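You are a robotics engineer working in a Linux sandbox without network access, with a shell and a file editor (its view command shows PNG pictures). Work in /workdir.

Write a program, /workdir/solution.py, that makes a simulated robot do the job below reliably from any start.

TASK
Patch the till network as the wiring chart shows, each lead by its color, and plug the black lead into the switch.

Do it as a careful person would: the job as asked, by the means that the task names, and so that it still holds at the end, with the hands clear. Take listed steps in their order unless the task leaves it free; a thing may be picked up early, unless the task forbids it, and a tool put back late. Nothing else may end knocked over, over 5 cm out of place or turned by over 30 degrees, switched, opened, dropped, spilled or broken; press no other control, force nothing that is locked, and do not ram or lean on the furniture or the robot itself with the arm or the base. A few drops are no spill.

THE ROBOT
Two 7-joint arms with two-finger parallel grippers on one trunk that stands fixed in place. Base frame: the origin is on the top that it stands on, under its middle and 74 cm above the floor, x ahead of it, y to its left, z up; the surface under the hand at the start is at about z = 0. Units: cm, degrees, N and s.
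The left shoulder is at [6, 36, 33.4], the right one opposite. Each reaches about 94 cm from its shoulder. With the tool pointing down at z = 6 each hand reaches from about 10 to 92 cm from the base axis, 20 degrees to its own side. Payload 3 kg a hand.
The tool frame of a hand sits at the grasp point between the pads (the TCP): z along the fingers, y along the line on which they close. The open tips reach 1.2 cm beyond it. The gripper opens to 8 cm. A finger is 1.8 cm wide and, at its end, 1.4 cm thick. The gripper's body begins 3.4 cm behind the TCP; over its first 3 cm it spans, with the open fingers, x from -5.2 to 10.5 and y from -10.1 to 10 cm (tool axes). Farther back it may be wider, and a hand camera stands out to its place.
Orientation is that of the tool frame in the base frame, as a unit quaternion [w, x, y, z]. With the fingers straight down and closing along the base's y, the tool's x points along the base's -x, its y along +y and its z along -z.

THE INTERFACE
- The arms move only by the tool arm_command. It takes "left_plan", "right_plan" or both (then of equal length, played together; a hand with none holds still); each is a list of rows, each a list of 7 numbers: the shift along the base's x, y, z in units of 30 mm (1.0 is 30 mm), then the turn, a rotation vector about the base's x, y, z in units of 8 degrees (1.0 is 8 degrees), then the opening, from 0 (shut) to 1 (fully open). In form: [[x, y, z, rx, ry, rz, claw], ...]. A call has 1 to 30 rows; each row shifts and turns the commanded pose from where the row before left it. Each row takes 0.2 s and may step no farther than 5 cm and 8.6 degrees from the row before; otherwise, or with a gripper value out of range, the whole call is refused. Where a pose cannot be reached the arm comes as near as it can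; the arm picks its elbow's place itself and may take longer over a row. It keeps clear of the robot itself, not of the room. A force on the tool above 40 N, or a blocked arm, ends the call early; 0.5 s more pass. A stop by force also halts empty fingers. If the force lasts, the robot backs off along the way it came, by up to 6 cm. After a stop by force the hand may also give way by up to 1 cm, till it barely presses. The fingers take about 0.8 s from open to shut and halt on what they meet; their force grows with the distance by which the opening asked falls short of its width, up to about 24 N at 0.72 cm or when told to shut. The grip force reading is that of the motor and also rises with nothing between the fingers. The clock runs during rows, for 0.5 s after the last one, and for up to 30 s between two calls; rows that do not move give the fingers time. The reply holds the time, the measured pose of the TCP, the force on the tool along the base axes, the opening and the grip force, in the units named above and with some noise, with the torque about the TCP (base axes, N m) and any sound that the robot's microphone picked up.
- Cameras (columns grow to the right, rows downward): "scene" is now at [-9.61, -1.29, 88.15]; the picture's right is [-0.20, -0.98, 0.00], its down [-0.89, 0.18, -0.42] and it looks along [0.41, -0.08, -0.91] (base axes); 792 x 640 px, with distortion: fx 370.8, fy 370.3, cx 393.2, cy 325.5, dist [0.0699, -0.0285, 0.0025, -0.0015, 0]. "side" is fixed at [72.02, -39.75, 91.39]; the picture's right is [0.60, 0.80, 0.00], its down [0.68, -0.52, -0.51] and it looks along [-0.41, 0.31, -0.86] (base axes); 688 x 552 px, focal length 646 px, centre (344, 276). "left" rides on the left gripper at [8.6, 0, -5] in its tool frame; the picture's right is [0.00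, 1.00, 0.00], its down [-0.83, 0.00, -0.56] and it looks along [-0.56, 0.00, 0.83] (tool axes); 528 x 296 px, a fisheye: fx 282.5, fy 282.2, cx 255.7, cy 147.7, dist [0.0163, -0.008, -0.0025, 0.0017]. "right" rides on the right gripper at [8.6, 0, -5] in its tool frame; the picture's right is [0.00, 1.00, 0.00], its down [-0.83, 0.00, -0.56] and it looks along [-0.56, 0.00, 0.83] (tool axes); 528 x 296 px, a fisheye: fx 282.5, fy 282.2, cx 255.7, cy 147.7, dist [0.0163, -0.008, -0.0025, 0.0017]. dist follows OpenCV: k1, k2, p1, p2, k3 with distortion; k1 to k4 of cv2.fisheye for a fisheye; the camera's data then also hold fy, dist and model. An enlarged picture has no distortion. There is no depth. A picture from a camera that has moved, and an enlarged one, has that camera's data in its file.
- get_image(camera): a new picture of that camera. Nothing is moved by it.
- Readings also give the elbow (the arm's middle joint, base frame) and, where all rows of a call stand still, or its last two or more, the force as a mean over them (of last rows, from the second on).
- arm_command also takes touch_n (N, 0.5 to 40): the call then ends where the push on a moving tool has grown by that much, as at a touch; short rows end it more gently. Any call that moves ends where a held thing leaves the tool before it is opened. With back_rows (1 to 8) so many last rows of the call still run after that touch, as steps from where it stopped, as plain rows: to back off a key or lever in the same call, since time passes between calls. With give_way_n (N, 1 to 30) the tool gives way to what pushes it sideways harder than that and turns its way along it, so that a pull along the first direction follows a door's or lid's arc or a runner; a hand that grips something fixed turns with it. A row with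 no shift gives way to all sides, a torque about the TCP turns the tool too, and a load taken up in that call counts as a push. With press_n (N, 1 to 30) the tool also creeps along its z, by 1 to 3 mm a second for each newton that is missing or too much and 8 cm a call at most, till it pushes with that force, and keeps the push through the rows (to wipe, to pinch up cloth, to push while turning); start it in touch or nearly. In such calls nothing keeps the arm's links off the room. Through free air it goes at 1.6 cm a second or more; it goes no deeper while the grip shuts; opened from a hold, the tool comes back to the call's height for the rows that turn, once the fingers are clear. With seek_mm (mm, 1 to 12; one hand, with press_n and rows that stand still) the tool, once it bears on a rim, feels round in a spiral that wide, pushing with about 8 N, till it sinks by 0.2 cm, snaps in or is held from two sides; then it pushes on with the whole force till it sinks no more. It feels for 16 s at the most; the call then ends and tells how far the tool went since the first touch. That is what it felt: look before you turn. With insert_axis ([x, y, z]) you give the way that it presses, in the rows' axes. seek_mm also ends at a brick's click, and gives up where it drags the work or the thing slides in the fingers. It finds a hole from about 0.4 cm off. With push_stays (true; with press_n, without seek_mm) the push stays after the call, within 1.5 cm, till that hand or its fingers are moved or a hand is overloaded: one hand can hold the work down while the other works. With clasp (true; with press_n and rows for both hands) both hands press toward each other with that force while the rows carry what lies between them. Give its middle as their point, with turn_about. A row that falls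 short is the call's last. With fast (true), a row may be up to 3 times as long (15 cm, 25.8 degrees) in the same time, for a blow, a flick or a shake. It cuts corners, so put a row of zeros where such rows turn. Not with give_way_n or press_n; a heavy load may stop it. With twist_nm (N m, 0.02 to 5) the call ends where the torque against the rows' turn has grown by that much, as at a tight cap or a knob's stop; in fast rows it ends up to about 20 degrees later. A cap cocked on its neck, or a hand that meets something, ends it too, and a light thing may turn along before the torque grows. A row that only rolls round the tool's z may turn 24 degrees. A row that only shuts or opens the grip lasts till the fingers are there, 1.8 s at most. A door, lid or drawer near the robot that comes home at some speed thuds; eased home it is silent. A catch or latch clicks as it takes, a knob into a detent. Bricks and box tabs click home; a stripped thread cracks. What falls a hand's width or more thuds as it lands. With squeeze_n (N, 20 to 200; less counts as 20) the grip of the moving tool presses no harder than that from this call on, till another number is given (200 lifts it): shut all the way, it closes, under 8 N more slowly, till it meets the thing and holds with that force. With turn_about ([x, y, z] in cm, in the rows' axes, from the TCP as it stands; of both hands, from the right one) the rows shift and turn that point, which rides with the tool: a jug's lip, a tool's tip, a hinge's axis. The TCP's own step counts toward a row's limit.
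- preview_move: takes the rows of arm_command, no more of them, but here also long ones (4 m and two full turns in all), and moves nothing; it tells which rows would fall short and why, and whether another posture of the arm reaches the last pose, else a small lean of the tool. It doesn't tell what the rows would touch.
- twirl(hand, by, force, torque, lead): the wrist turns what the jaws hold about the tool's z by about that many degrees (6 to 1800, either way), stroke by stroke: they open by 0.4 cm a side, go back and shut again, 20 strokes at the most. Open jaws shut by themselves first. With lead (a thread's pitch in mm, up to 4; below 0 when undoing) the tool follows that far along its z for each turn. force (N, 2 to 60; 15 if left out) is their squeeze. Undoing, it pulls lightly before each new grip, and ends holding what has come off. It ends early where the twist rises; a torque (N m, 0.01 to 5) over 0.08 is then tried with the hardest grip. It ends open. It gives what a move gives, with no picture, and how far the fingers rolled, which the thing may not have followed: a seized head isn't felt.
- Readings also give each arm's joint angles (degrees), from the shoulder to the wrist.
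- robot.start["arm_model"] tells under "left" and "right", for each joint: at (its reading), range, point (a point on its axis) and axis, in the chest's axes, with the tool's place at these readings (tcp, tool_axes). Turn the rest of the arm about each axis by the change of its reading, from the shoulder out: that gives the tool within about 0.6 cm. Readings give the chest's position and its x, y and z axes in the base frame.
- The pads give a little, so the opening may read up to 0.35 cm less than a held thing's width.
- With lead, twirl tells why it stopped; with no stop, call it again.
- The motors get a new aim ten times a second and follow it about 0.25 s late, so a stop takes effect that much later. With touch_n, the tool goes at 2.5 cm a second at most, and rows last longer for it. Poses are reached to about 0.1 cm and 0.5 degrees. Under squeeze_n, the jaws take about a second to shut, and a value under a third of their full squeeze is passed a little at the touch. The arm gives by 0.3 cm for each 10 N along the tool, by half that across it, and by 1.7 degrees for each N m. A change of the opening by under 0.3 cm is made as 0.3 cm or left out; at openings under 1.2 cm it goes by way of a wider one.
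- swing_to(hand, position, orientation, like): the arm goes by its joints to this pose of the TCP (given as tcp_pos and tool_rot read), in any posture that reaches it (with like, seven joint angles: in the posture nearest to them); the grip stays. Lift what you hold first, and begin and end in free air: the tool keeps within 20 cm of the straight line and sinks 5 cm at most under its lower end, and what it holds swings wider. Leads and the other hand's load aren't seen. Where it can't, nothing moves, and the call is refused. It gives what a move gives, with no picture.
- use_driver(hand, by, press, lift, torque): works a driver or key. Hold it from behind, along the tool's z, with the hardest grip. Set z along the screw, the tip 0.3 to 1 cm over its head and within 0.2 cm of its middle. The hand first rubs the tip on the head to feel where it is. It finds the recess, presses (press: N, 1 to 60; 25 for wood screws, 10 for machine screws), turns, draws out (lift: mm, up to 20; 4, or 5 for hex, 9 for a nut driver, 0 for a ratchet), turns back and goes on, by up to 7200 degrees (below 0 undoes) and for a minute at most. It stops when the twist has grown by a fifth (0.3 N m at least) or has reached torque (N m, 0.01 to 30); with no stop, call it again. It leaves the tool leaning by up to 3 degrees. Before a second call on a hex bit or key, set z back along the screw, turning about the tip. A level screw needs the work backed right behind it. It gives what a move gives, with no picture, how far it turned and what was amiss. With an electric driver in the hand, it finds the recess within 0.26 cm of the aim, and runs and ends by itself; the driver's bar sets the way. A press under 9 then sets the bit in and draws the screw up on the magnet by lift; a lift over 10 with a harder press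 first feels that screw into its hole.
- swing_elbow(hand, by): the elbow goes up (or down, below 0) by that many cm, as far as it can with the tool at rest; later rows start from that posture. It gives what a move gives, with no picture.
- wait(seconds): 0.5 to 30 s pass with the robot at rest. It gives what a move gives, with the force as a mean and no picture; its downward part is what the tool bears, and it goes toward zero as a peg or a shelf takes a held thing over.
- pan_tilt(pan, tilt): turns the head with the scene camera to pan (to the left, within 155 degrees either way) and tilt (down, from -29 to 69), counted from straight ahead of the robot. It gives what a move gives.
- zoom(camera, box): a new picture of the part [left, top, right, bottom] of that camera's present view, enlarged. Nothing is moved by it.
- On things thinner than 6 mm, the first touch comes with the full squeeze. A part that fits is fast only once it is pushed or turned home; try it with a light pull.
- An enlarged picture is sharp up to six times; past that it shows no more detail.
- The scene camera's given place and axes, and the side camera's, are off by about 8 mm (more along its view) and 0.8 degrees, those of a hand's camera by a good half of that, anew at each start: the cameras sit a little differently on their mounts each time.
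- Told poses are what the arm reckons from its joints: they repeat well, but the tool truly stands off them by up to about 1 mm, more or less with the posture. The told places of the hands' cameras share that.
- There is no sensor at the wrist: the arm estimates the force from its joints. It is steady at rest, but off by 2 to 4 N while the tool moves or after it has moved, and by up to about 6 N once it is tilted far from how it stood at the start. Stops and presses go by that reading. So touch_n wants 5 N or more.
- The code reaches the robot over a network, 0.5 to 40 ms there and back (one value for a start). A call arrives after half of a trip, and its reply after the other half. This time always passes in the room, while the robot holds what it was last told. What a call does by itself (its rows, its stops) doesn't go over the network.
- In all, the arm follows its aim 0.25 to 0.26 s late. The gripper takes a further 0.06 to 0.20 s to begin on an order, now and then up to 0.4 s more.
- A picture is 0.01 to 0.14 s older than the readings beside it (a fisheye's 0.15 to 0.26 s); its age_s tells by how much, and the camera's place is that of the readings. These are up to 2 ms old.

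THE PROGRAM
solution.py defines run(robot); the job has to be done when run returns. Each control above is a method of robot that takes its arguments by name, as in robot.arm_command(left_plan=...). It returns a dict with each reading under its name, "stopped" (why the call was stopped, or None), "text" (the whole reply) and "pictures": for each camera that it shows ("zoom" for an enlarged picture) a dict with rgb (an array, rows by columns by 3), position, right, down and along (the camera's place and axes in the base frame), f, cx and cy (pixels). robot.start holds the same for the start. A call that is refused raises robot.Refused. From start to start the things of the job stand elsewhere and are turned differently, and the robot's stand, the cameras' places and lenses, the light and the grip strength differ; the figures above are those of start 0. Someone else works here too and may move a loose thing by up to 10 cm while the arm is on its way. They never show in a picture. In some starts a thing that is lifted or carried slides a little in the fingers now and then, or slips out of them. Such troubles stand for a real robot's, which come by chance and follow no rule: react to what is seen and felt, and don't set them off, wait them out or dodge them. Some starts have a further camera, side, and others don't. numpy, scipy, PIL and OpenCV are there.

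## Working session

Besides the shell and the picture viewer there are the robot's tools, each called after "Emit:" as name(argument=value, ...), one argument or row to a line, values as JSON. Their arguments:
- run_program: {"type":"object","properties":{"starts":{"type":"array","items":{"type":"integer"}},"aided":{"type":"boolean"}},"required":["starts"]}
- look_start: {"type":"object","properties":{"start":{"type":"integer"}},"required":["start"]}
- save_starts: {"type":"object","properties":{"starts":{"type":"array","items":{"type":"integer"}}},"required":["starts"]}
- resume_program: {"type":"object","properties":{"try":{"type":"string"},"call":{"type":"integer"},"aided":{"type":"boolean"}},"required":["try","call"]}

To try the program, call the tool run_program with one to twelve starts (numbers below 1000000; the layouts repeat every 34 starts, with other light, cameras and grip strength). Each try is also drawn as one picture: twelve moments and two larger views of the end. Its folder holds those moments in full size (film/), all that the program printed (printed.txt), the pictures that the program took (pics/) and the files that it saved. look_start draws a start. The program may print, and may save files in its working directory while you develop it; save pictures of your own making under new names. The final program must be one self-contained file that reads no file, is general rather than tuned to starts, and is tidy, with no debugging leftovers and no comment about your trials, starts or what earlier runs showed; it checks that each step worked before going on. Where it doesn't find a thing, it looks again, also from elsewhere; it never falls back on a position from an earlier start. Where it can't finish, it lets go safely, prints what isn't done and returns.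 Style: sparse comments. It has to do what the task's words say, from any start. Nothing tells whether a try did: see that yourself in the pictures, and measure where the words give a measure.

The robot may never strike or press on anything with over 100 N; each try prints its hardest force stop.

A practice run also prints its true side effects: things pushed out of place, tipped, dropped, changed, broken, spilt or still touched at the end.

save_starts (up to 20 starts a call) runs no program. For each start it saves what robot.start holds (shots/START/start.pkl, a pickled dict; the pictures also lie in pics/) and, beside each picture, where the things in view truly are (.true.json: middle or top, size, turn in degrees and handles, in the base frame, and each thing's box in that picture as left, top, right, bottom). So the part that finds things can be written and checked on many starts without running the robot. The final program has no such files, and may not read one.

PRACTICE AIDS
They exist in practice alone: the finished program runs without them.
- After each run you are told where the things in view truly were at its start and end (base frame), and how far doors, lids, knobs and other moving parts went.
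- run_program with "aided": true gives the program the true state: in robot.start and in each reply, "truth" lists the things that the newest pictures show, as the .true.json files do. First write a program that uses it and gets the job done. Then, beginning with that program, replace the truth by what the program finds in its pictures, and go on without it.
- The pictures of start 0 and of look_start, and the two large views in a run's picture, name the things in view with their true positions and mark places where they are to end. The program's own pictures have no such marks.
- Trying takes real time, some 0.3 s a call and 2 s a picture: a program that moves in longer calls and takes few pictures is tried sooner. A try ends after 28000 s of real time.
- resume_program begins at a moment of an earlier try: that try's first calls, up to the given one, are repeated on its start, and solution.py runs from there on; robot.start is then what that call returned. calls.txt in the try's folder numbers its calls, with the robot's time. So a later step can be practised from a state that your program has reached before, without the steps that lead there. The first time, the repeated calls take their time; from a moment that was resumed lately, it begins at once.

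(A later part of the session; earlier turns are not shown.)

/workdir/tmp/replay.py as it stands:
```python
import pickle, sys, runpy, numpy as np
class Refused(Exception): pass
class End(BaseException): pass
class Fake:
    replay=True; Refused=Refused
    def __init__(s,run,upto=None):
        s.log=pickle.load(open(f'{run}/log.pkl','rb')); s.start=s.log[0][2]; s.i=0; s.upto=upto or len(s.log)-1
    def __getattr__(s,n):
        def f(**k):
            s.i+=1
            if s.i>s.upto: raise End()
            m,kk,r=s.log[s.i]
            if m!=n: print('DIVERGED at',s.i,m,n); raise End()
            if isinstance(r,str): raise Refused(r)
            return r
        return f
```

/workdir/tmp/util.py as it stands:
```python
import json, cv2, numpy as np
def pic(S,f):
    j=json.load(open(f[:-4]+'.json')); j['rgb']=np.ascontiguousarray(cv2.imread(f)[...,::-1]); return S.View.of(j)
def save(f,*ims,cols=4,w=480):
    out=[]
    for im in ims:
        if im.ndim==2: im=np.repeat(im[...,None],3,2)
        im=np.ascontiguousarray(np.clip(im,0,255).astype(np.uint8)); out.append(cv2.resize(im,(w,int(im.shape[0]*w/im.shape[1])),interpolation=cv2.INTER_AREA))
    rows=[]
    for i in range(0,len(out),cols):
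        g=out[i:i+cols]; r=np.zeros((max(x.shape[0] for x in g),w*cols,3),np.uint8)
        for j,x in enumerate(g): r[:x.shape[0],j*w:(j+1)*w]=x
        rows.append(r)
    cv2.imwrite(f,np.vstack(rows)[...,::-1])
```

```bash
cd /workdir; cat src/p6_act.py; cat src/dbg.py; cat mk.sh
```

```text
    # ------------------------------------------------------------ looking

    def survey(self, view, colours, known):
        """Adds the loose plugs that the picture shows to the known ones. Gives each with the port it belongs in."""
        bench = Bench(view, (-42, 4), (-72, 26), 0.15, self.plugged_colours())
        self.marks = np.r_[self.marks, bench.marks] if known else bench.marks
        return [end for colour in colours
                for end in self.loose_ends(view, bench, colour, [plug for plug, _ in known if plug.colour == colour])]

    def loose_ends(self, view, bench, colour, known):
        empty = [port for port in self.wiring[colour] if port not in self.plugged]
        seated = [self.ports[port] for port in self.wiring[colour] if port in self.plugged]
        plugs = [plug for plug in known if not plug.hidden]
        plugs += [plug for plug in bench.plugs[colour]
                  if all(norm(plug.pose[:2] - view.behind(port, 0.6)) > 1.5 for port in seated)
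                  and all(norm(plug.pose[:2] - other.pose[:2]) > 3 for other in plugs)
                  and (colour != 'black' or len(plug.cable) > 24)]
        plugs = (plugs + [plug for plug in known if plug.hidden])[:len(empty)]
        exits = [port + [TAIL, 0, 0] for port in seated] + [SUPPLY_EXIT] * (colour == 'black')
        traces = [plug.cable for plug in plugs] + [bench.trace(colour, view.behind(spot, 0.6), 180) for spot in exits]
        if len(traces) == 2:
            plugs = [joined(plug, trace) for plug, trace in zip(plugs, traces[::-1])]
        elif traces and len(traces[0]) > 14:
            plugs.append(hidden_end(colour, traces[0]))
        plugs.sort(key=lambda plug: -plug.pose[1])
        if len(plugs) < len(empty) and plugs and plugs[0].pose[1] < plugs[0].cable[-1][1]:
            empty = empty[1:]
        return [(wound(plug, port), port) for plug, port in zip(plugs, empty)]

    def plugged_colours(self):
        return {colour for colour, ports in self.wiring.items() if self.plugged & set(ports)}

    def next_grasp(self, colours):
        """Chooses from the scene camera's picture, and looks with the hands where that shows too little."""
        self.park()
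        ends = self.survey(self.scene_zoom(block([-34, 8], [20, -66], [0])), colours, [])
        grasp, lookouts = self.choose(ends), self.lookouts()
        while lookouts:
            wanted = self.plugged_colours() & set(colours) | {grasp.plug.colour} if grasp else colours
            missing = {port for colour in wanted for port in self.wiring[colour]} - self.plugged
            missing -= {port for plug, port in ends if not plug.hidden}
            if not missing:
                break
            guesses = [plug.pose[:2] for plug, port in ends if port in missing] or [self.ports[min(missing)][:2]]
            arm, station = lookouts.pop(np.argmin([norm(spot[:2] - guesses[0]) for _, spot in lookouts]))
            if grasp and len(lookouts) < 2:
                break
            try:
                arm.travel(arm.shaft(station), 8.0)
                ends = self.survey(arm.look(WIDE).above_fingers(), colours, ends)
            except (Trouble, self.robot.Refused) as trouble:
                print(trouble)
            arm.park()
            grasp = self.choose(ends)
        return grasp

    def lookouts(self):
        """Poses from which each hand's camera sees the bench before its own shoulder, and the middle."""
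        return [(arm, spot) for arm in self.arms for spot in (
            arm.to_board(pose(*(arm.shoulder[:2] + [30, 5 * arm.side]), TRAVEL_Z, -170 * arm.side)),
            pose(-8, -21 + 14 * arm.side, TRAVEL_Z))]

    def look_again(self, grasp, zoom):
        """Plans the grasp afresh from the hand's own picture; None if it shows no such way."""
        arm, plug = grasp.arm, grasp.plug
        view = arm.look(zoom)
        x, y = grasp.hand[:2]
        bench = Bench(view.above_fingers(), (x - 11, x + 11), (y - 11, y + 11), 0.1, self.plugged_colours())
        unseen = without(self.marks, plug)
        marks = np.r_[bench.marks, unseen[bench.at(bench.shown, unseen[:, :2]) == 0]]
        if grasp.kind == 'plug':
            near = [p for p in bench.plugs[plug.colour] if norm(p.pose[:2] - plug.pose[:2]) < 7]
            seen = min(near, key=lambda p: norm(p.pose[:2] - plug.pose[:2]), default=plug)
            start = pose(*seen.pose[:3], plug.pose[3] + wrap(seen.pose[3] - plug.pose[3]))
            place, match = fit_plug(view, plug.colour, start, [1, 1, 0.08, 15, 3, 4])
            DBG('   fit', place, round(match, 2), len(near), TRUTH(self, plug.colour, frame(place)))
            if not near and match < 0.5:
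                raise Trouble(f'the {plug.colour} plug is no longer there')
            if zoom == CLOSE and grasp.direct and plug.colour != 'black' and match > 0.6 and on_its_side(view, place):
                self.doubts[grasp.port] = 2
                raise Trouble(f'the {plug.colour} plug lies on its side')
            cable = plug.cable if norm(place[:2] - plug.pose[:2]) < 2 else seen.cable
            plug = Plug(plug.colour, place if match > 0.4 else start, np.r_[seen.cable, cable[len(seen.cable):]])
        else:
            plug = followed(view.above_fingers(), plug)
            if plug is None:
                raise Trouble(f'the {grasp.plug.colour} cable is no longer there')
        for option in self.grasps(plug, grasp.port, marks, grasp)[:6]:
            if option.cost < grasp.cost + 12 and arm.can([backed(option.hand, 6), option.hand]):
                DBG('   plan', option.kind, option.hand, option.opening, option.cost)
                return replace(option, cost=grasp.cost)
        return None

    def held_pose(self, arm, colour, guess):
        """The pose of the plug in the hand's frame."""
        view = arm.look(arm.zoom_on(apply(frame(guess), [GRIP_X, 0, 0]), 5.8))
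        held, match = fit_held(view.placed(inv(frame(arm.at)) @ view.T), colour, guess)
        DBG('   held', held, match, arm.reading('gripper_width'), TRUTH(self, colour, frame(arm.at) @ frame(held)))
        if match < 0.35:
            raise Trouble(f'the {colour} plug is not seen in the hand')
        return held

    # ------------------------------------------------------------ handling

    def take(self, grasp):
        """Brings the fingers down to the lead, looking twice on the way. Gives the grasp as made."""
        arm, colour = grasp.arm, grasp.plug.colour
        arm.travel(backed(grasp.hand, 12), grasp.opening)
        nearer = self.look_again(grasp, DOWN) or grasp
        arm.go(backed(nearer.hand, 6), opening=nearer.opening, rest=2)
        final = self.look_again(nearer, CLOSE)
        if final is None:
            self.blocked.append(grasp)
            raise Trouble(f'the {colour} lead cannot be taken that way')
        arm.go(backed(final.hand, 3), opening=final.opening, step=2)
        aim = final.hand + np.r_[(arm.aim - arm.at)[:3], 0, 0, 0]
        for _ in range(2):
            if not arm.move(aim, step=0.5, touch_n=12) or arm.force[2] > 6:
                break
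        miss = arm.at - final.hand
        DBG('   down', miss[:3], arm.force)
        if miss[2] > (0.6 if final.kind == 'slide' else 0.3) or norm(miss[:2]) > 0.5:
            self.blocked.append(grasp)
            raise Trouble(f'the fingers did not get down to the {colour} lead')
        return final

    def handle(self, grasp):
        grasp = self.take(grasp)
        arm, colour = grasp.arm, grasp.plug.colour
        if grasp.kind == 'slide':
            return self.slide(grasp)
        arm.move(opening=0.0)
        width = float(arm.reading('gripper_width'))
        DBG('   width', width)
        if not (1.2 < width < 2.05 if grasp.kind == 'plug' else width < 0.75):
            arm.move(opening=grasp.opening)
            raise Trouble(f'the fingers did not close on the {colour} lead alone')
        arm.holding, self.blocked = True, []
        anchor, limit = self.anchor(grasp.plug, grasp.port)
        if grasp.kind == 'cable' and grasp.beyond > limit / 2:
            return self.pull(grasp, anchor + [3, 0])
        held = coords(inv(frame(arm.at)) @ frame(grasp.plug.pose))
        raised = backed(arm.aim, 2)
        arm.go(raised, np.r_[raised[:2], max(CARRY_Z, raised[2]), raised[3:]], step=1, rest=2)
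        if grasp.kind == 'turn':
            return self.turn_over(grasp)
        if arm.reading('gripper_width') > 1.7:
            # Held across its corners, the plug has to be set down flat first.
            self.doubts[grasp.port] += colour != 'black'
        elif grasp.direct:
            return self.insert(grasp, self.held_pose(arm, colour, held))
        return self.lay_down(grasp)

    def slide(self, grasp):
        """Draws the cable away from the board, and a little back to part it from the leads that it met."""
        arm, start = grasp.arm, grasp.arm.aim
        paths = [[start - pose(far), start - pose(far - 2)] for far in np.clip(start[0] + 13, 7, 11) * np.array([1, 0.75, 0.5])]
        self.blocked = []
        arm.move(*next((path for path in paths if arm.can(path)), paths[-1]), step=0.4, touch_n=18)
        DBG('   slid', (arm.at - start)[:3], arm.force)

    def pull(self, grasp, pivot):
        arm = grasp.arm
        paths = ([arm.aim + pose(z=1.7), hand] for hand in self.pulls(grasp, pivot))
        arm.move(*next(filter(arm.can, paths), []), step=0.5, touch_n=10)
        self.release(arm)

    def lay_down(self, grasp):
        arm = grasp.arm
        for hand in self.destinations(grasp):
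            route = arm.way(arm.aim, np.r_[hand[:2], CARRY_Z, hand[3:]], [hand])
            if route:
                arm.go(*route, step=1.5, touch_n=SNAG)
                break
        else:
            hand = grasp.hand
        arm.move(hand + pose(z=2), hand + pose(z=0.3), step=0.5, touch_n=12)
        self.release(arm)

    def turn_over(self, grasp):
        """Lowers the hanging plug with the hand leaning far over, so that it tips onto its next face."""
        arm, plug = grasp.arm, grasp.plug
        facing = np.sign(heading(grasp.hand[3]) @ heading(grasp.onward))
        self.turns[grasp.port] += 1
        for lean in np.array([66, 55, -66, -55]) * facing * (-1) ** self.turns[grasp.port]:
            for hand in self.destinations(grasp, lean):
                top = pose(*hand[:2], TURN_Z, hand[3])
                leaning, upright = [top + pose(roll=lean), hand], [hand * [1, 1, 1, 1, 0, 0], pose(*hand[:2], 3.5, hand[3])]
                route = arm.way(arm.aim, top, leaning + upright)
                if route:
                    arm.go(*route, *leaning, step=2.5, rest=1, touch_n=SNAG)
                    for port in self.wiring[plug.colour]:
                        self.doubts[port] = 0
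                    arm.move(opening=3.5)
                    arm.move(*upright, step=1.5, touch_n=12)
                    return self.release(arm)
        return self.lay_down(grasp)

    @staticmethod
    def release(arm):
        arm.move(opening=max(arm.opening, 2.8))
        arm.move(backed(arm.aim, 1.3), step=1, touch_n=10)
        arm.move(opening=5.0)
        arm.shake_off(max(arm.aim[2] + 5, CLEAR_Z))

    def let_go(self, arm):
        """Sets down whatever the hand still holds, away from the boxes."""
        if arm.holding:
            here = arm.aim
            away = pose(min(here[0], -13), here[1], max(here[2], 3), here[3])
            arm.move(np.r_[away[0], here[1:]], away, step=1.5, touch_n=SNAG)
            arm.move(pose(*arm.aim[:2], 1.7, away[3]), step=0.5, touch_n=10)
            self.release(arm)
        elif arm.opening == 0:
            arm.move(opening=2.6)

    # ------------------------------------------------------------ plugging

    def hand_for(self, held, colour, port, gap, pitch, z=0.0):
        """The hand's pose that points the held plug at the port, its tip that far before the face."""
        nose = BLACK_NOSE if colour == 'black' else PATCH_NOSE
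        tip = frame(pose(*self.ports[port]) + pose(-gap, 0, z, 0, pitch))
        return coords(tip @ frame(pose(-nose)) @ inv(frame(held)))

    def entry_pitch(self, arm, held, colour, port):
        """The least slant at which the hand can push the plug home as it holds it; None if there is none."""
        if held[2] - held[0] * np.sin(np.radians(held[4])) < -1.65 or not 0.9 < held[0] < 2.8 or abs(held[5]) > 17:
            return None
        depth = BLACK_NOSE if colour == 'black' else PATCH_NOSE
        for pitch in (0, 3, -3, 6, -6, 9):
            hands = np.array([self.hand_for(held, colour, port, gap, pitch) for gap in (-depth, 0.8)])
            if self.clear(hands[:1], 1.5, 0.05)[0] and arm.strain(hands).max() < 1.03:
                return pitch
        return None

    def carry(self, grasp, held):
        """Brings the plug before its port, if possible nose up as its hanging cable would have it."""
        arm, colour, port = grasp.arm, grasp.plug.colour, grasp.port
        pitch = self.entry_pitch(arm, held, colour, port)
        if pitch is None:
            return None
        # The black plug shows only against the wood, so it stops farther from the switch.
        far, tilt = 6.5 if colour == 'black' else 3.5, min(CARRY_PITCH, 20 + held[4])
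        for gap, tilt in ((far, tilt), (far, pitch), (2.0, pitch), (1.0, pitch)):
            before = self.hand_for(held, colour, port, gap, tilt)
            onward = [self.hand_for(held, colour, port, x, pitch) for x in (gap, -1.3)]
            tipped = np.r_[arm.aim[:4], before[4:]]
            if arm.strain(tipped) > max(0.96, arm.strain(arm.aim)):
                tipped = arm.aim
            route = arm.way(tipped, np.r_[before[:2], CARRY_Z, before[3:]], onward)
            if route:
                arm.go(*route, step=2, touch_n=SNAG)
                return gap
        return None

    def insert(self, grasp, held):
        arm, colour, port = grasp.arm, grasp.plug.colour, grasp.port
        gap = self.carry(grasp, held)
        if gap is None:
            return self.lay_down(grasp)
        above = arm.aim
        for rise in (0, -0.35, 0.35):
            arm.go(self.hand_for(held, colour, port, gap, self.entry_pitch(arm, held, colour, port) or 0), step=1, rest=2)
            held = self.held_pose(arm, colour, held)
            pitch = self.entry_pitch(arm, held, colour, port)
            if pitch is None:
                arm.go(above, step=1)
                return self.lay_down(grasp)
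            ready = self.hand_for(held, colour, port, 0.5, pitch, rise)
            arm.go(ready - pose(0.4), step=0.5, rest=1)
            arm.go(arm.aim + (ready - arm.at), step=0.25, rest=1)
            snapped = self.push(arm, press_n=27, seek_mm=3)
            depth = (arm.at - ready)[0] - 0.5
            DBG('   depth', depth, 'pitch', pitch, snapped, arm.at - ready, arm.force, TRUTH(self, colour, frame(arm.at) @ frame(held)))
            if not snapped and depth > 0.55:
                snapped = self.push_firmly(arm)
                depth = (arm.at - ready)[0] - 0.5
            if snapped or depth > 0.75:
                self.plugged.add(port)
                if snapped:
                    self.home.add(port)
                arm.move(opening=2.6)
                return None
            # Where the tip met the face tells how far the plug stands out of the fingers.
            held[0] -= min(depth, 0.3)
            arm.go(arm.aim - pose(1.3), step=0.5)
        self.doubts[port] += colour != 'black'
        raise Trouble(f'the {colour} plug does not go into {PORT_NAMES[port]}')

    def push(self, arm, **options):
        """Pushes the held plug towards its port; tells whether it was heard to snap in."""
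        arm.move(rest=8, insert_axis=frame(self.board)[:3, 0].tolist(), **options)
        DBG('   push', options, [l for l in self.reply['text'].split('\n') if 'went' in l], arm.at, arm.force)
        return any('heard' in line and ('snap' in line or 'click' in line) for line in self.reply['text'].splitlines())

    def push_firmly(self, arm):
        return any([self.push(arm, press_n=force) for force in (30, 30, 2)])

    def check(self, colour, port):
        """Looks at a port that should hold its plug, and pushes the plug again unless it is known to be home."""
        seat = pose(*self.ports[port])
        hover = seat + pose(-1.5, 0, 6)
        arm, idle = sorted(self.arms, key=lambda a: max(0.93, a.strain(seat - pose(4))) + a.goal[2] / 2000)
        idle.park()
        if abs(arm.aim[2] - hover[2]) < 0.5 and arm.can([hover]):
            arm.go(hover, rest=2)
        else:
            arm.travel(hover, 2.6)
        view = arm.look(CLOSE)
        place, match = fit_plug(view, colour, seat, [1, 0.2, 0.03, 3, 4, 3], [pose(), pose(-0.6), pose(-1.1)])
        DBG('   in port', colour, port, place - seat, match, TRUTH(self, colour, frame(place)))
        if match < 0.35:
            if port not in self.home or find_port(view, seat[:3], 0.2, port == POWER) is not None:
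                self.plugged.discard(port)
                self.home.discard(port)
        elif port not in self.home or place[0] < seat[0] - 0.35:
            grip = pose(place[0] + GRIP_X, place[1], place[2] + 0.6)
            arm.go(backed(grip, 3))
            if arm.move(grip, step=0.5, touch_n=12) and arm.at[2] > grip[2] + 0.3:
                raise Trouble(f'the fingers did not get round the plug in {PORT_NAMES[port]}')
            arm.move(opening=0.0)
            start = arm.at[0]
            if self.push_firmly(arm) or place[0] + arm.at[0] - start > seat[0] - 0.25:
                self.home.add(port)
            arm.move(opening=2.6)

    # ------------------------------------------------------------ the whole job

    def prepare(self):
        for arm in self.arms:
            arm.move(np.r_[arm.aim[:2], max(arm.aim[2], PARK_Z), arm.aim[3:]])
        self.park()
        self.locate_board()
        self.read_wiring()
        self.calibrate()

    def ends(self, colours):
        return sorted(((colour, port) for colour in colours for port in self.wiring[colour]), key=lambda end: end[1])

    def unfinished(self, colours):
        return [colour for colour in colours if not self.home >= set(self.wiring[colour])]

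    def attempt(self, action, *arguments):
        try:
            action(*arguments)
            return True
        except (Trouble, self.robot.Refused, ValueError, IndexError) as trouble:
            print(f'{trouble}; looking again')
            DBGX(trouble)
        for arm in self.arms:
            self.let_go(arm)
        return False

    def advance(self, colours):
        """Plugs in one plug, or moves a lead so that this becomes possible."""
        grasp = self.next_grasp(colours)
        if grasp is None:
            raise Trouble(f'no way is seen to take a lead ({", ".join(colours)})')
        DBG('DO', grasp.plug.colour, grasp.port, grasp.kind, grasp.arm.name, grasp.hand.round(), grasp.direct)
        askew = self.doubts[grasp.port] >= 2
        went_well = self.attempt(self.handle, grasp)
        if askew:
            self.doubts[grasp.port] = min(self.doubts[grasp.port], 1)
        self.history = [(tried, 0.9 * weight) for tried, weight in self.history]
        if grasp.port not in self.plugged:
            self.history.append((grasp, 2.0 if went_well and not grasp.direct else 5.0))

    def work(self):
        for colours, rounds in ((PATCH_COLOURS, 45), (COLOURS, 15)):
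            for _ in range(rounds):
                self.attempt(self.advance, self.unfinished(colours))
                for colour, port in self.ends(colours):
                    for _ in range(3):
                        if port in self.plugged - self.home:
                            self.attempt(self.check, colour, port)
                if not self.unfinished(colours):
                    for colour, port in self.ends(colours):
                        self.attempt(self.check, colour, port)
                DBG('plugged', self.plugged, 'home', self.home)
                if not self.unfinished(colours):
                    break


def run(robot):
    job = Job(robot)
    if job.attempt(job.prepare) or job.attempt(job.prepare):
        job.attempt(job.work)
    job.attempt(job.park)
    if job.wiring is None:
        print('Not done: no lead is plugged in')
        return
    undone = [f'{colour} in {PORT_NAMES[port]}' for colour, port in job.ends(COLOURS) if port not in job.home]
    print('Not done: ' + ', '.join(undone) if undone else 'All leads are plugged in as the chart shows.')


import pickle as _pickle, time as _time
np.set_printoptions(precision=2, suppress=True, linewidth=200)
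class _Proxy:
    def __init__(s, r): s._r = r; s.start = r.start; s.Refused = r.Refused; s.log = [('start', {}, r.start)]; s.t = 0
    def __getattr__(s, n):
        def f(**k):
            try: r = getattr(s._r, n)(**k)
            except s.Refused as e:
                s.log.append((n, k, str(e))); print('   REFUSED', n, e); raise
            s.log.append((n, k, r)); s.t = r.get('time_s', s.t)
            if r.get('stopped') or 'heard' in r.get('text', ''): print('   #', len(s.log) - 1, str(r.get('stopped'))[:110].split('; the comm')[0], [l for l in r['text'].split('\n') if 'heard' in l])
            return r
        return f
_P = [None]
_F = []
_print = print
def print(*a):
    if getattr(_P[0] and _P[0]._r, 'replay', False) is True or not _P[0]: return _print(*a)
    if not _F: _F.append(open('detail.txt', 'w'))
    _print(*a, file=_F[0], flush=True)
    if str(a[0]).startswith(('All leads', 'Not done', 'real', 'BUG')): _print(*a)
def DBG(*a): print(f'[{len(_P[0].log)-1} {_P[0].t:.0f}s]' if _P[0] else '', *[np.round(x, 3) if isinstance(x, (float, np.floating)) else x for x in a])
def DBGX(e):
    import traceback
    if isinstance(e, (ValueError, IndexError)): print('BUG', traceback.format_exc()[-900:])
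def TRUTH(job, colour=None, near=None):
    for n, k, r in _P[0].log[::-1]:
        if isinstance(r, dict) and r.get('truth'):
            t = r['truth']; t = t['things'] if isinstance(t, dict) else t
            out = []
            for x in t:
                if 'plug' in x['name'] and (colour is None or x['name'].startswith(colour)):
                    yaw = x['yaw'] + 90; c = np.array(x['centre'], float); c[:2] += (0.7 if 'black' in x['name'] else 0.6) * heading(yaw)
                    out.append((x['name'].split()[0], np.r_[apply(inv(frame(job.board)), c), wrap(yaw - job.board[3]), x['tilt'] - 90]))
            if near is not None and out: v = coords(near); p = min((p for _, p in out), key=lambda p: norm(p[:3] - v[:3])); return f'err {wrap(v[:5] - p)}'
            return out
    return []
_run = run
def run(robot):
    p = _P[0] = _Proxy(robot); t = _time.time(); c = _time.process_time()
    try: _run(p)
    finally:
        if getattr(robot, 'replay', False) is not True: _pickle.dump(p.log, open('log.pkl', 'wb'))
        print('real', round(_time.time() - t), 'cpu', round(_time.process_time() - c), 'calls', len(p.log))
#!/bin/bash
cd /workdir/src; cat p1_base.py p2_leads.py p3_arm.py p4_setup.py p5_plan.py p6_act.py "$@" dbg.py > /workdir/solution.py
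```

```bash
cd /workdir; cat tmp/sum.sh; cat tmp/show.py; cat tmp/t_state.py; cat tmp/lib.py; tmp/sum.sh 034_start41 170 | head -120
```

```text
#!/bin/bash
# condensed log
grep -vE '^\[[0-9]+ [0-9]+s\] +(option|fit|plan|down|held|in port|push|adjust|scene fix|plugged)|it sank and|did not arrive' $(ls runs/$1/detail.txt 2>/dev/null || echo runs/$1/printed.txt) | sed -E 's/np\.float64|np\.|array//g; s/ +/ /g; s/; looking again//; s/stopped in row//; s/\(the readings.*//; s/\] \[[-0-9. ]*\] err.*/]/' | cut -c1-${2:-150}
import sys,pickle; sys.path.insert(0,'tmp'); sys.path.insert(0,'.')
from util import *
import solution as S
"""show.py RUN cols item... ; item = [RUN/]call[:colour]; the last zoom at or before the call"""
run=sys.argv[1]; cols=int(sys.argv[2]); ims=[]; Ls={}
for a in sys.argv[3:]:
    if '/' in a: run,a=a.split('/')
    if run not in Ls: Ls={run:pickle.load(open(f'runs/{run}/log.pkl','rb'))}
    L=Ls[run]; i,_,c=a.partition(':'); i=int(i)
    while L[i][0]!='zoom': i-=1
    im=list(L[i][2]['pictures'].values())[0]['rgb'].copy()
    if L[i][1]['camera']=='scene' and im.shape[0]>500: im=im[:int(im.shape[0]*.9)].copy()
    if c:
        m=(S.tint(im,c)>0).astype(np.uint8); cv2.drawContours(im,cv2.findContours(m,cv2.RETR_LIST,cv2.CHAIN_APPROX_NONE)[0],-1,(255,0,255),1)
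    cv2.putText(im,f'{run.split("start")[1]}/{i}',(5,25),0,0.9,(255,255,255),2); ims.append(im)
save('tmp/a.png',*ims,cols=cols,w=1560//cols)
"""t_state.py RUN/CALL ... : draws traces and the chosen grasp with the current solution"""
from st import *
from util import *
import time
ims=[]
for a in sys.argv[1:]:
    run,c=a.split('/'); pics,out=pickle.load(open(f'tmp/lib/{run}.pkl','rb')); c=min((s['call'] for s in out),key=lambda x:abs(x-int(c)))
    for s,j,v in states(run,[c]):
        print('==',run,c); t=time.time()
        ends=j.survey(v,s['colours'],[]); g=j.choose(ends); im=v.rgb.copy()
        P=lambda xy:np.round(v.project(np.c_[xy,np.full(len(xy),0.6)])).astype(np.int32)
        for p,port in ends:
            cv2.polylines(im,[P(p.cable)],False,(255,0,255),1); cv2.circle(im,tuple(map(int,P(p.pose[None,:2])[0])),4,(255,255,255),1)
        def hand(h,col): cv2.polylines(im,[P(S.apply(S.frame(h*[1,1,1,1,0,0]),[[.9,2.4,0],[.9,-2.4,0],[-.9,-2.4,0],[-3,0,0],[-.9,2.4,0]])[:,:2])],True,col,1)
        if g:
            hand(g.hand,(0,0,255))
            if g.kind!='slide' and not g.direct:
                anchor,limit=j.anchor(g.plug,g.port)
                d=j.pulls(g,anchor+[3,0]) if g.kind=='cable' and g.beyond>limit/2 else j.destinations(g,66*(g.kind=='turn'))
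                if len(d): hand(d[0],(0,255,255))
        print('time',round(time.time()-t,1))
        b=P(np.array([[3,18],[3,-62],[-33,18],[-33,-62]])); x0,y0=np.maximum(b.min(0),0); x1,y1=b.max(0); im=im[y0:y1,x0:x1].copy()
        cv2.putText(im,f'{run[9:]}/{c}',(5,20),0,0.7,(255,255,255),2); ims.append(im)
save('tmp/a.png',*ims,cols=2 if len(ims)<=6 else 3,w=780 if len(ims)<=6 else 520)
"""lib.py RUN... : stores the job's state at each scene survey in tmp/lib/RUN.pkl"""
import sys, importlib.util, io, contextlib, os, copy; sys.path.insert(0,'tmp')
from replay import *
os.makedirs('tmp/lib',exist_ok=True)
for run in sys.argv[1:]:
    sp=importlib.util.spec_from_file_location('S',f'runs/{run}/solution.py'); S=importlib.util.module_from_spec(sp); sys.modules['S']=S; sp.loader.exec_module(S)
    out=[]; r=Fake('runs/'+run); I=S.Job.survey
    def survey(j,view,colours,known):
        if not known and r.log[r.i][1].get('camera')=='scene' and not (out and r.i-out[-1]['call']<3):
            out.append(dict(run=run,call=r.i,view=(view.rgb,view.f,view.centre,view.T),colours=list(colours),board=j.board,ports=j.ports,wiring=j.wiring,plugged=set(j.plugged),home=set(j.home),doubts=dict(getattr(j,'doubts',{})),start={k:v for k,v in r.start.items() if k!='pictures'}))
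        return I(j,view,colours,known)
    S.Job.survey=survey
    try:
        with contextlib.redirect_stdout(io.StringIO()): S.run(r)
    except End: pass
    pickle.dump((r.start['pictures'],out),open(f'tmp/lib/{run}.pkl','wb')); print(run,len(out),r.i,len(r.log))
[45 68s] DO red 2 plug right [-8. 5. 1. 96. 0. 0.] True
[57 86s] width 1.42
[66 104s] depth 1.302 pitch 0 True [ 1.8 0.01 0.03 -0.45 -1.11 0.56] [-2.83 -0.14 -0.8 ] []
[72 117s] DO red 7 cable left [-10. -33. 1. -54. 0. 0.] False
[84 135s] width 0.35
[85 137s] destinations 0 200 [-11. -38. -52.] 4.8 0.87
[93 154s] snagged [(0.0), (0.0), (0.0)] [-20.16 -26.17 10.97 -54.84 0.1 0.12] [0.14 0.42 0.5 ]
[97 170s] DO red 7 plug right [-12. -37. 1. -47. 0. 0.] True
[108 184s] width 1.42
[117 198s] depth 1.322 pitch 0 True [ 1.82 -0.04 0.1 -0.45 -1.1 0.04] [-2.48 -1.91 -1.3 ] []
[121 213s] DO yellow 0 plug right [-14. -9. 1. 83. -10. 0.] True
[133 232s] width 1.42
[140 242s] destinations 0 200 [-11. -4. 53.] 5.5 0.89
[148 256s] snagged [(0.0), (0.0), (0.0)] [-11.81 -5.1 11.08 53.45 -10.02 -0.15] [ 0.14 -1.27 -1.5 ]
[152 271s] DO yellow 0 plug right [-11. -6. 1. 37. 0. 0.] True
[164 287s] width 1.42
[166 289s] destinations 0 200 [-5. -2. 6.] 5.1 0.81
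 # 169  11 (right hand): the force on the tool changed by as much as was asked []
[174 302s] snagged [(0.0), (0.0), (0.0)] [-6.61 -2.23 10.98 6.25 -0.1 0.05] [-0.92 -1.34 -2.6 ]
[178 316s] DO yellow 6 plug right [-21. -43. 1. -94. 0. 0.] True
[189 330s] width 1.42
[198 350s] depth 0.624 pitch 0 False [ 1.12 -0. 0.29 0.21 -0.7 0.82] [-1.49 -0.07 -1.3 ] []
[207 372s] depth 0.835 pitch 0 False [ 1.34 0.03 0.58 -0.84 -0.09 1.28] [-1.98 -1.69 -1.4 ] []
 # 208 None ['heard: snap']
[214 393s] DO yellow 0 plug right [-6. -1. 2. 45. 0. -9.] True
[226 408s] width 1.42
[235 423s] depth 1.367 pitch 0 True [ 1.87 -0.04 0.01 0.04 -1.85 -0.33] [-0.28 -0.57 -2. ] []
[240 440s] DO green 4 plug right [-15. -43. 1. -94. 0. 0.] True
[251 452s] width 1.42
 # 260 None ['heard: snap']
[260 478s] depth 1.346 pitch 0 True [ 1.85 -0.05 -0.02 0.18 -0.1 -0.04] [-9.97 0.51 -2.2 ] []
[269 496s] DO green 1 cable left [ -17. 2. 1. -228. 0. 0.] False
the left arm cannot get there
[275 506s] DO green 1 cable left [ -14. -1. 1. -226. 0. 0.] False
[287 520s] width 0.41
[288 522s] destinations 0 200 [-15. -2. 81.] 17.7 0.45
[296 539s] snagged [(0.0), (0.201), (0.0)] [ -17.72 -13. 11.04 -286.26 0.12 -0.2 ] [1.91 1.91 1.4 ]
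[300 543s] snagged [(0.003), (0.164), (0.0)] [ -17.64 -13.01 10.98 -286.52 0.04 0.16] [-0.28 0.28 -0.2 ]
[304 548s] snagged [(0.0), (0.0), (0.0)] [ -17.68 -13.04 11.05 -285.85 -0.06 0.1 ] [1.56 0.85 2.3 ]
[308 564s] DO green 1 cable left [ -20. -2. 1. -214. 0. 0.] False
[320 579s] width 0.41
[321 581s] destinations 0 200 [-17. -34. 127.] 12.0 0.87
[329 607s] snagged [(0.0), (0.0), (0.0)] [ -12.58 -39.68 11.04 -235.41 0.01 -0.11] [ 1.56 -0. 1. ]
[333 622s] DO green 1 plug right [-13. -40. 1. -3. 0. 0.] False
[344 634s] width 1.39
[345 636s] destinations 0 200 [-13. -8. -49.] 17.4 0.46
[353 661s] snagged [(0.0), (0.333), (0.0)] [-14.05 -6.68 7.11 131.13 0.11 0.12] [-0.42 -0.42 -0.8 ]
[357 665s] snagged [(0.0), (0.233), (0.0)] [-14. -6.67 7.14 169.83 -0.03 -0.11] [-0.99 -0.28 -1.4 ]
[361 668s] snagged [(0.0), (0.214), (0.0)] [-13.98 -6.71 7.17 122.17 -0.01 0.11] [-1.06 -1.77 -1.6 ]
[365 673s] snagged [(0.0), (0.193), (0.0)] [-14.03 -6.82 11.03 131.37 0. -0.11] [ 0.57 0.28 -0.3 ]
[368 674s] snagged [(0.0), (0.196), (0.0)] [-14.04 -6.82 11.05 131.25 0. -0.11] [ 0.78 0.07 -0.7 ]
[372 678s] snagged [(0.0), (0.222), (0.0)] [-14.08 -6.85 10.95 131.13 -0.11 -0. ] [ 0.63 -1.2 -2. ]
[376 683s] snagged [(0.0), (0.0), (0.0)] [-14.03 -6.85 10.93 131.59 -0. 0. ] [-0.92 -1.2 -1.5 ]
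 # 377  14 (right hand): the force on the tool changed by as much as was asked []
 # 378  2 (right hand): the force on the tool changed by as much as was asked []
 # 381  5 (right hand): the force on the tool changed by as much as was asked []
 # 384  3 (right hand): the force on the tool changed by as much as was asked []
 # 387  6 (right hand): the force on the tool changed by as much as was asked []
[391 710s] snagged [(0.0), (0.0), (0.0)] [-10.2 -5.39 33.02 130.34 -0.65 1.92] [ 0.77 -3.89 -7.1 ]
 # 393 None ['heard: thud']
[394 716s] DO green 1 plug left [-17. -25. 1. -9. 0. 0.] False
[406 731s] width 1.33
[407 733s] destinations 0 200 [-11. -32. 235.] 36.7 0.00
[415 747s] snagged [(0.0), (0.124), (0.0)] [ -10.41 -31.23 10.97 -125.54 -20.02 -0.04] [-0.35 0.5 1.3 ]
[419 751s] snagged [(0.0), (0.138), (0.0)] [ -10.48 -31.26 10.95 -125.51 -20.01 0.12] [ 0.71 -0.28 0.7 ]
[423 756s] snagged [(0.0), (0.0), (0.0)] [ -10.42 -31.27 10.91 -125.18 -20.09 0.11] [0.14 1.56 2.4 ]
[427 771s] DO green 1 plug right [ -9. -35. 2. 150. -10. 0.] True
[438 786s] width 1.83
[439 788s] destinations 0 200 [-15. -38. 111.] 3.1 0.93
[447 801s] snagged [(0.0), (0.0), (0.0)] [-14.52 -39.04 11.02 111.29 -10.22 0.09] [ 0.21 0.21 -0.3 ]
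[450 817s] DO green 1 plug right [-13. -40. 2. 160. 7. 5.] True
the green lead cannot be taken that way
[459 844s] DO green 1 cable right [ -9. -42. 1. -12. 0. 0.] False
[470 856s] width 0.35
[471 858s] destinations 0 200 [-23. -40. 114.] 6.0 0.96
[479 873s] snagged [(0.0), (0.0), (0.0)] [-20.14 -45.33 11.03 -43.94 0.23 0.11] [-0.28 1.13 -0.4 ]
[482 885s] DO green 1 plug right [-17. -40. 1. 134. 0. 0.] True
[493 899s] width 1.86
[494 901s] destinations 0 200 [-17. -38. 103.] 2.6 1.00
[502 914s] snagged [(0.0), (0.0), (0.0)] [-16.62 -39.55 10.96 102.98 -0.03 0.11] [-1.98 -0.99 -1.5 ]
[505 928s] DO green 1 turn right [ -9. -43. 1. 46. 0. 0.] False
[516 941s] width 0.38
[517 943s] destinations 66.0 200 [-17. -34. 122.] 7.9 0.78
[527 967s] snagged [(0.0), (0.0), (0.0)] [-12.24 -41.74 11.01 -58.52 -0.13 0.1 ] [ 0.07 -0.64 -1.3 ]
[530 980s] DO green 1 slide right [ -7. -43. 1. 0. 0. 0.] False
 # 542  25 (right hand): the force on the tool changed by as much as was asked []
[542 995s] slid [-5.73 -0.03 0.17] [-0.21 -1.2 1.3 ]
[545 1011s] DO green 1 plug right [-15. -38. 1. 124. 0. 0.] True
the green plug lies on its side
[555 1038s] DO green 1 turn right [ -8. -42. 1. -132. -12. 0.] False
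[566 1051s] width 0.41
[567 1053s] destinations 66.0 200 [-11. -56. 262.] 33.7 0.00
[576 1076s] snagged [(0.0), (0.0), (0.0)] [ -9.72 -46.53 11.08 -93.65 0.05 -0.1 ] [-0.78 -0.21 -1.1 ]
[579 1089s] DO green 1 plug right [ -8. -49. 1. 24. 0. 0.] False
[590 1100s] width 1.39
[591 1102s] destinations 0 200 [-19. -44. 116.] 4.5 1.00
[599 1117s] snagged [(0.0), (0.0), (0.0)] [-18.33 -45.3 11.01 -64.08 0.11 0.02] [ 0.35 0.64 -1.3 ]
[602 1129s] DO green 1 plug right [-16. -40. 1. -51. 0. 0.] False
[613 1140s] width 1.33
[614 1143s] destinations 0 200 [-19. -44. 115.] 3.9 1.00
[622 1156s] snagged [(0.0), (0.0), (0.0)] [-18.33 -45.46 11.01 -64.89 -0.09 -0.13] [-1.06 -0.07 0.7 ]
[625 1168s] DO green 1 cable right [-13. -43. 1. 133. 0. 0.] False
[636 1182s] width 0.35
[637 1184s] destinations 0 200 [ -9. -50. -602.] 90.4 0.00
[645 1201s] snagged [(0.0), (0.177), (0.0)] [ -6.11 -54.38 10.97 148.47 0.21 -0.14] [ 0.78 1.34 -2.7 ]
[649 1206s] snagged [(0.0), (0.204), (0.0)] [ -6.09 -54.36 10.96 148.47 0.24 0.09] [-1.13 -0.28 -1.2 ]
[653 1210s] snagged [(0.0), (0.0), (0.0)] [ -6.15 -54.38 10.97 148.47 -0.21 0.14] [-0.49 0.07 -1.6 ]
[661 1232s] DO green 1 slide right [ -2. -42. 1. 0. 8. 0.] False
[673 1248s] slid [-7.92 -0.05 0.01] [-1.27 0.99 -1.7 ]
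[676 1264s] DO green 1 slide right [ -2. -46. 1. 0. 15. 0.] False
 # 688  30 (right hand): the force on the tool changed by as much as was asked []
[688 1281s] slid [-8.48 -0.06 0.36] [-1.2 -1.91 1.9 ]
[691 1296s] DO green 1 cable right [-13. -41. 1. 89. 0. 0.] False
 # 701  7 (right hand): the force on the tool changed by as much as was asked []
[703 1312s] width 0.35
[704 1314s] destinations 0 200 [-17. -36. 72.] 9.1 0.80
[712 1327s] snagged [(0.0), (0.0), (0.0)] [-18.64 -43.93 10.95 142.25 -0.24 -0.1 ] [-0.21 0.07 -1.4 ]
[715 1343s] DO green 1 plug right [-21. -40. 1. -45. 0. 0.] False
[726 1355s] width 1.33
[727 1357s] destinations 0 200 [ -7. -54. -132.] 18.8 0.12
```

```bash
cd /workdir; ls runs/034_start41 | head; python3 tmp/lib.py 034_start41 034_start36; python3 tmp/show.py 034_start41 3 269 308 333 394 427 450
```

```text
calls.txt
detail.txt
film
film.png
log.pkl
pics
printed.txt
solution.py
034_start41 1 53 1487
034_start36 24 501 502
```

View /workdir/tmp/a.png

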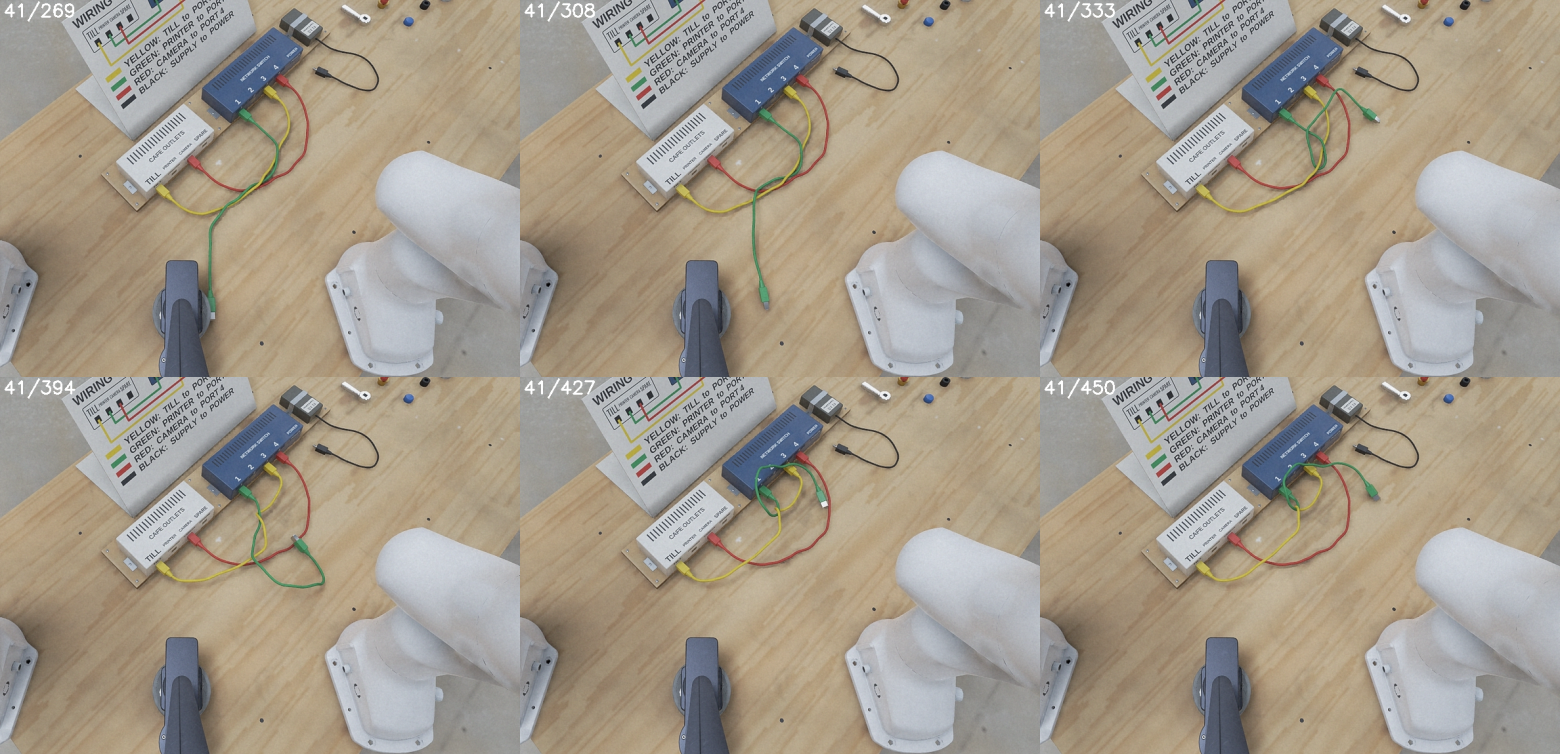

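```bash
cd /workdir; cat tmp/replay.py; cat tmp/st.py; cat tmp/state.py; python3 tmp/calls.py 034_start41 48-58 | cut -c1-220; sed -n 1,12p runs/034_start41/detail.txt | cut -c1-200
```

```text
import pickle, sys, runpy, numpy as np
class Refused(Exception): pass
class End(BaseException): pass
class Fake:
    replay=True; Refused=Refused
    def __init__(s,run,upto=None):
        s.log=pickle.load(open(f'{run}/log.pkl','rb')); s.start=s.log[0][2]; s.i=0; s.upto=upto or len(s.log)-1
    def __getattr__(s,n):
        def f(**k):
            s.i+=1
            if s.i>s.upto: raise End()
            m,kk,r=s.log[s.i]
            if m!=n: print('DIVERGED at',s.i,m,n); raise End()
            if isinstance(r,str): raise Refused(r)
            return r
        return f
"""states(run) yields (state, job, view) built with the current solution"""
import sys, pickle, io, contextlib; sys.path.insert(0,'tmp'); sys.path.insert(0,'.')
import numpy as np, solution as S
class R: pass
def states(run, calls=None):
    pics,out=pickle.load(open(f'tmp/lib/{run}.pkl','rb'))
    for s in out:
        if calls and s['call'] not in calls: continue
        r=R(); r.start=dict(s['start'],pictures=pics); j=S.Job(r)
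        j.board,j.ports,j.wiring,j.plugged,j.home=s['board'],s['ports'],s['wiring'],s['plugged'],s['home']; j.doubts.update(s['doubts'])
        yield s,j,S.View(*s['view'])
"""state.py RUN/CALL ... : writes src/st.py with the job's states at those calls, for resume_program"""
import sys, importlib.util, io, contextlib; sys.path.insert(0,'tmp')
from replay import *
L=lambda a:np.round(a,5).tolist(); D={}
for a in sys.argv[1:]:
    run,call=a.split('/'); call=int(call)
    sp=importlib.util.spec_from_file_location('S',f'runs/{run}/solution.py'); S=importlib.util.module_from_spec(sp); sys.modules['S']=S; sp.loader.exec_module(S)
    J=[]; I=S.Job.__init__
    def init(s,r): J.append(s); I(s,r)
    S.Job.__init__=init
    r=Fake('runs/'+run,call)
    try:
        with contextlib.redirect_stdout(io.StringIO()): S.run(r)
    except End: pass
    j=J[0]; t=r.log[call][2]['time_s']
    D[t]=dict(chest=L(r.start['chest position']),board=L(j.board),ports=L(j.ports),fix=L(j.scene_fix),mounts=[L(a.mount) for a in j.arms],wiring=j.wiring,plugged=[int(x) for x in j.plugged],home=[int(x) for x in j.home],doubts=dict(j.doubts))
    print(a,r.log[call][0],t,j.plugged,j.home,[l for l in open(f'runs/{run}/calls.txt') if l.split() and l.split()[0].rstrip(':.')==str(call)][:1])
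open('src/st.py','w').write(f'''

def restored(robot):
    D = {D}
    d = D[min(D, key=lambda t: abs(t - robot.start['time_s']))]
    robot.start.setdefault('chest position', d['chest'])
    robot.start['pictures'] = {{n: robot.get_image(camera=n)['pictures'][n] for n in ('left', 'right')}}
    job = Job(robot)
    job.board, job.ports, job.scene_fix = np.array(d['board']), np.array(d['ports']), np.array(d['fix'])
    job.arms[0].mount, job.arms[1].mount = map(np.array, d['mounts'])
    job.wiring, job.plugged, job.home = d['wiring'], set(d['plugged']), set(d['home'])
    job.doubts.update(d['doubts'])
    job.scene = View.of(robot.get_image(camera='scene')['pictures']['scene'])
    return job


def run(robot):
    job = restored(robot)
    job.work()
    job.park()
    print('All leads' if len(job.home) == 7 else 'Not done', job.home)
''')
48 preview_move 10 every row is in reach
49 arm_command right {} [14.0, 2.33, 13.25] [0.3, -1.2, -1.8] [75, -3, 3, 158, 0, 25, -64] None
50 zoom right
51 preview_move 6 every row is in reach
52 arm_command right {} [13.46, 1.87, 7.59] [0.3, -0.7, -0.3] [69, 10, 17, 156, 69, 6, -124] None
53 zoom right
54 preview_move 4 every row is in reach
55 arm_command right {} [13.01, 2.46, 4.63] [0.3, -0.6, -1.8] [66, 18, 22, 151, 83, 2, -137] None
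56 arm_command right {'touch_n': 12} [12.66, 3.21, 1.74] [0.1, -1.5, -1.8] [66, 26, 22, 144, 98, -1, -154] None
57 arm_command right {} [12.63, 3.22, 1.75] [1.4, -0.5, -1.3] [66, 25, 22, 144, 98, -1, -154] None
58 arm_command right {} [12.95, 2.74, 6.45] [-0.4, -0.7, -0.9] [68, 13, 20, 154, 72, 4, -126] None

[26 29s] adjust 16 16 [22.59  4.61 45.35] [-0.22 -0.02 -0.71] [0. 0. 0.]
[41 61s] adjust 32 32 [22.83  4.7  45.08] [-0.23  0.04 -0.65] [0.11 0.58 0.39]
[45 68s]    option 21.2 yellow 0 [-13.97  -7.79  83.53] plug right [-14.14  -9.28   1.47  83.53 -10.     0.  ] 3.0 True
[45 68s]    option 16.9 yellow 6 [-19.46 -55.64 -96.05] plug right [-19.3  -54.05   1.33 -96.05   0.     0.  ] 3.0 True
[45 68s]    option 39.0 green 1 [-18.6    2.23  88.18] plug right [-18.65   0.64   1.33  88.18   0.     0.  ] 3.0 True
[45 68s]    option 35.7 green 4 [-16.52 -46.11 -79.37] plug right [-16.81 -44.53   1.85 -79.37   0.     0.  ] 3.0 True
[45 68s]    option 1.4 red 2 [-8.05  6.23 96.43] plug right [-7.87  4.64  1.33 96.43  0.    0.  ] 3.0 True
[45 68s]    option 11.9 red 7 [ -2.65 -41.5  -82.65] slide right [ -3.61 -35.32   1.44   0.     8.     0.  ] 0.0 False
[45 68s] DO red 2 plug right [-8.  5.  1. 96.  0.  0.] True
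[50 80s]    fit [-8.41  7.92  0.77 96.72 -0.58  1.9 ] 0.93 1 []
[51 80s]    plan plug [-8.27  6.12  1.84 96.72 14.   -5.  ] 3.0 3.451
[53 82s]    fit [-8.41  7.94  0.67 96.16 -0.2   0.69] 1.0 2 []
```

```bash
cd /workdir; awk '/^\[(269|275|308|333) /' runs/034_start41/detail.txt | cut -c1-200; awk '/^\[(28[0-9]|31[0-9]|32[0-9]) /' runs/034_start41/detail.txt | cut -c1-200
```

```text
[269 496s]    option 6.3 green 1 [-22.53   6.96 141.25] cable left [ -17.17    2.13    1.26 -227.75    0.      0.  ] 2.0 False
[269 496s] DO green 1 cable left [ -17.    2.    1. -228.    0.    0.] False
[275 506s]    option 10.4 green 1 [-22.57   7.01 141.43] cable left [ -13.81   -1.48    1.26 -226.07    0.      0.  ] 2.0 False
[275 506s] DO green 1 cable left [ -14.   -1.    1. -226.    0.    0.] False
[308 564s]    option 9.5 green 1 [-25.51   1.76 142.5 ] cable left [ -19.58   -2.36    1.26 -214.5     0.      0.  ] 2.0 False
[308 564s] DO green 1 cable left [ -20.   -2.    1. -214.    0.    0.] False
[333 622s]    option 7.9 green 1 [ -14.35  -39.9  -183.12] plug right [-12.76 -39.99   1.33  -3.12   0.     0.  ] 3.0 False
[333 622s] DO green 1 plug right [-13. -40.   1.  -3.   0.   0.] False
[281 515s]    plan cable [ -13.97   -0.28    1.26 -225.09    0.      0.  ] 2.0 8.034
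[284 516s]    plan cable [ -13.98   -0.29    1.26 -226.24    0.      0.  ] 2.0 7.434
[286 520s]    down [0.04 0.03 0.02] [0.99 1.27 2.4 ]
[287 520s]    width 0.41
[288 522s] destinations 0 200 [-15.  -2.  81.] 17.7 0.45
[314 572s]    plan cable [ -18.94   -1.43    1.46 -220.7     0.      0.  ] 2.0 7.202
[317 574s]    plan cable [ -18.95   -1.42    2.01 -220.39    0.      0.  ] 2.0 6.829
[319 578s]    down [-0.06  0.04  0.03] [-0.78  0.5   1.  ]
[320 579s]    width 0.41
[321 581s] destinations 0 200 [-17. -34. 127.] 12.0 0.87
[329 607s]    snagged [np.float64(0.0), np.float64(0.0), np.float64(0.0)] [ -12.58  -39.68   11.04 -235.41    0.01   -0.11] [ 1.56 -0.    1.  ]
[329 607s] plugged {0, 2, 4, 6, 7} home {0, 2, 4, 6, 7}
```

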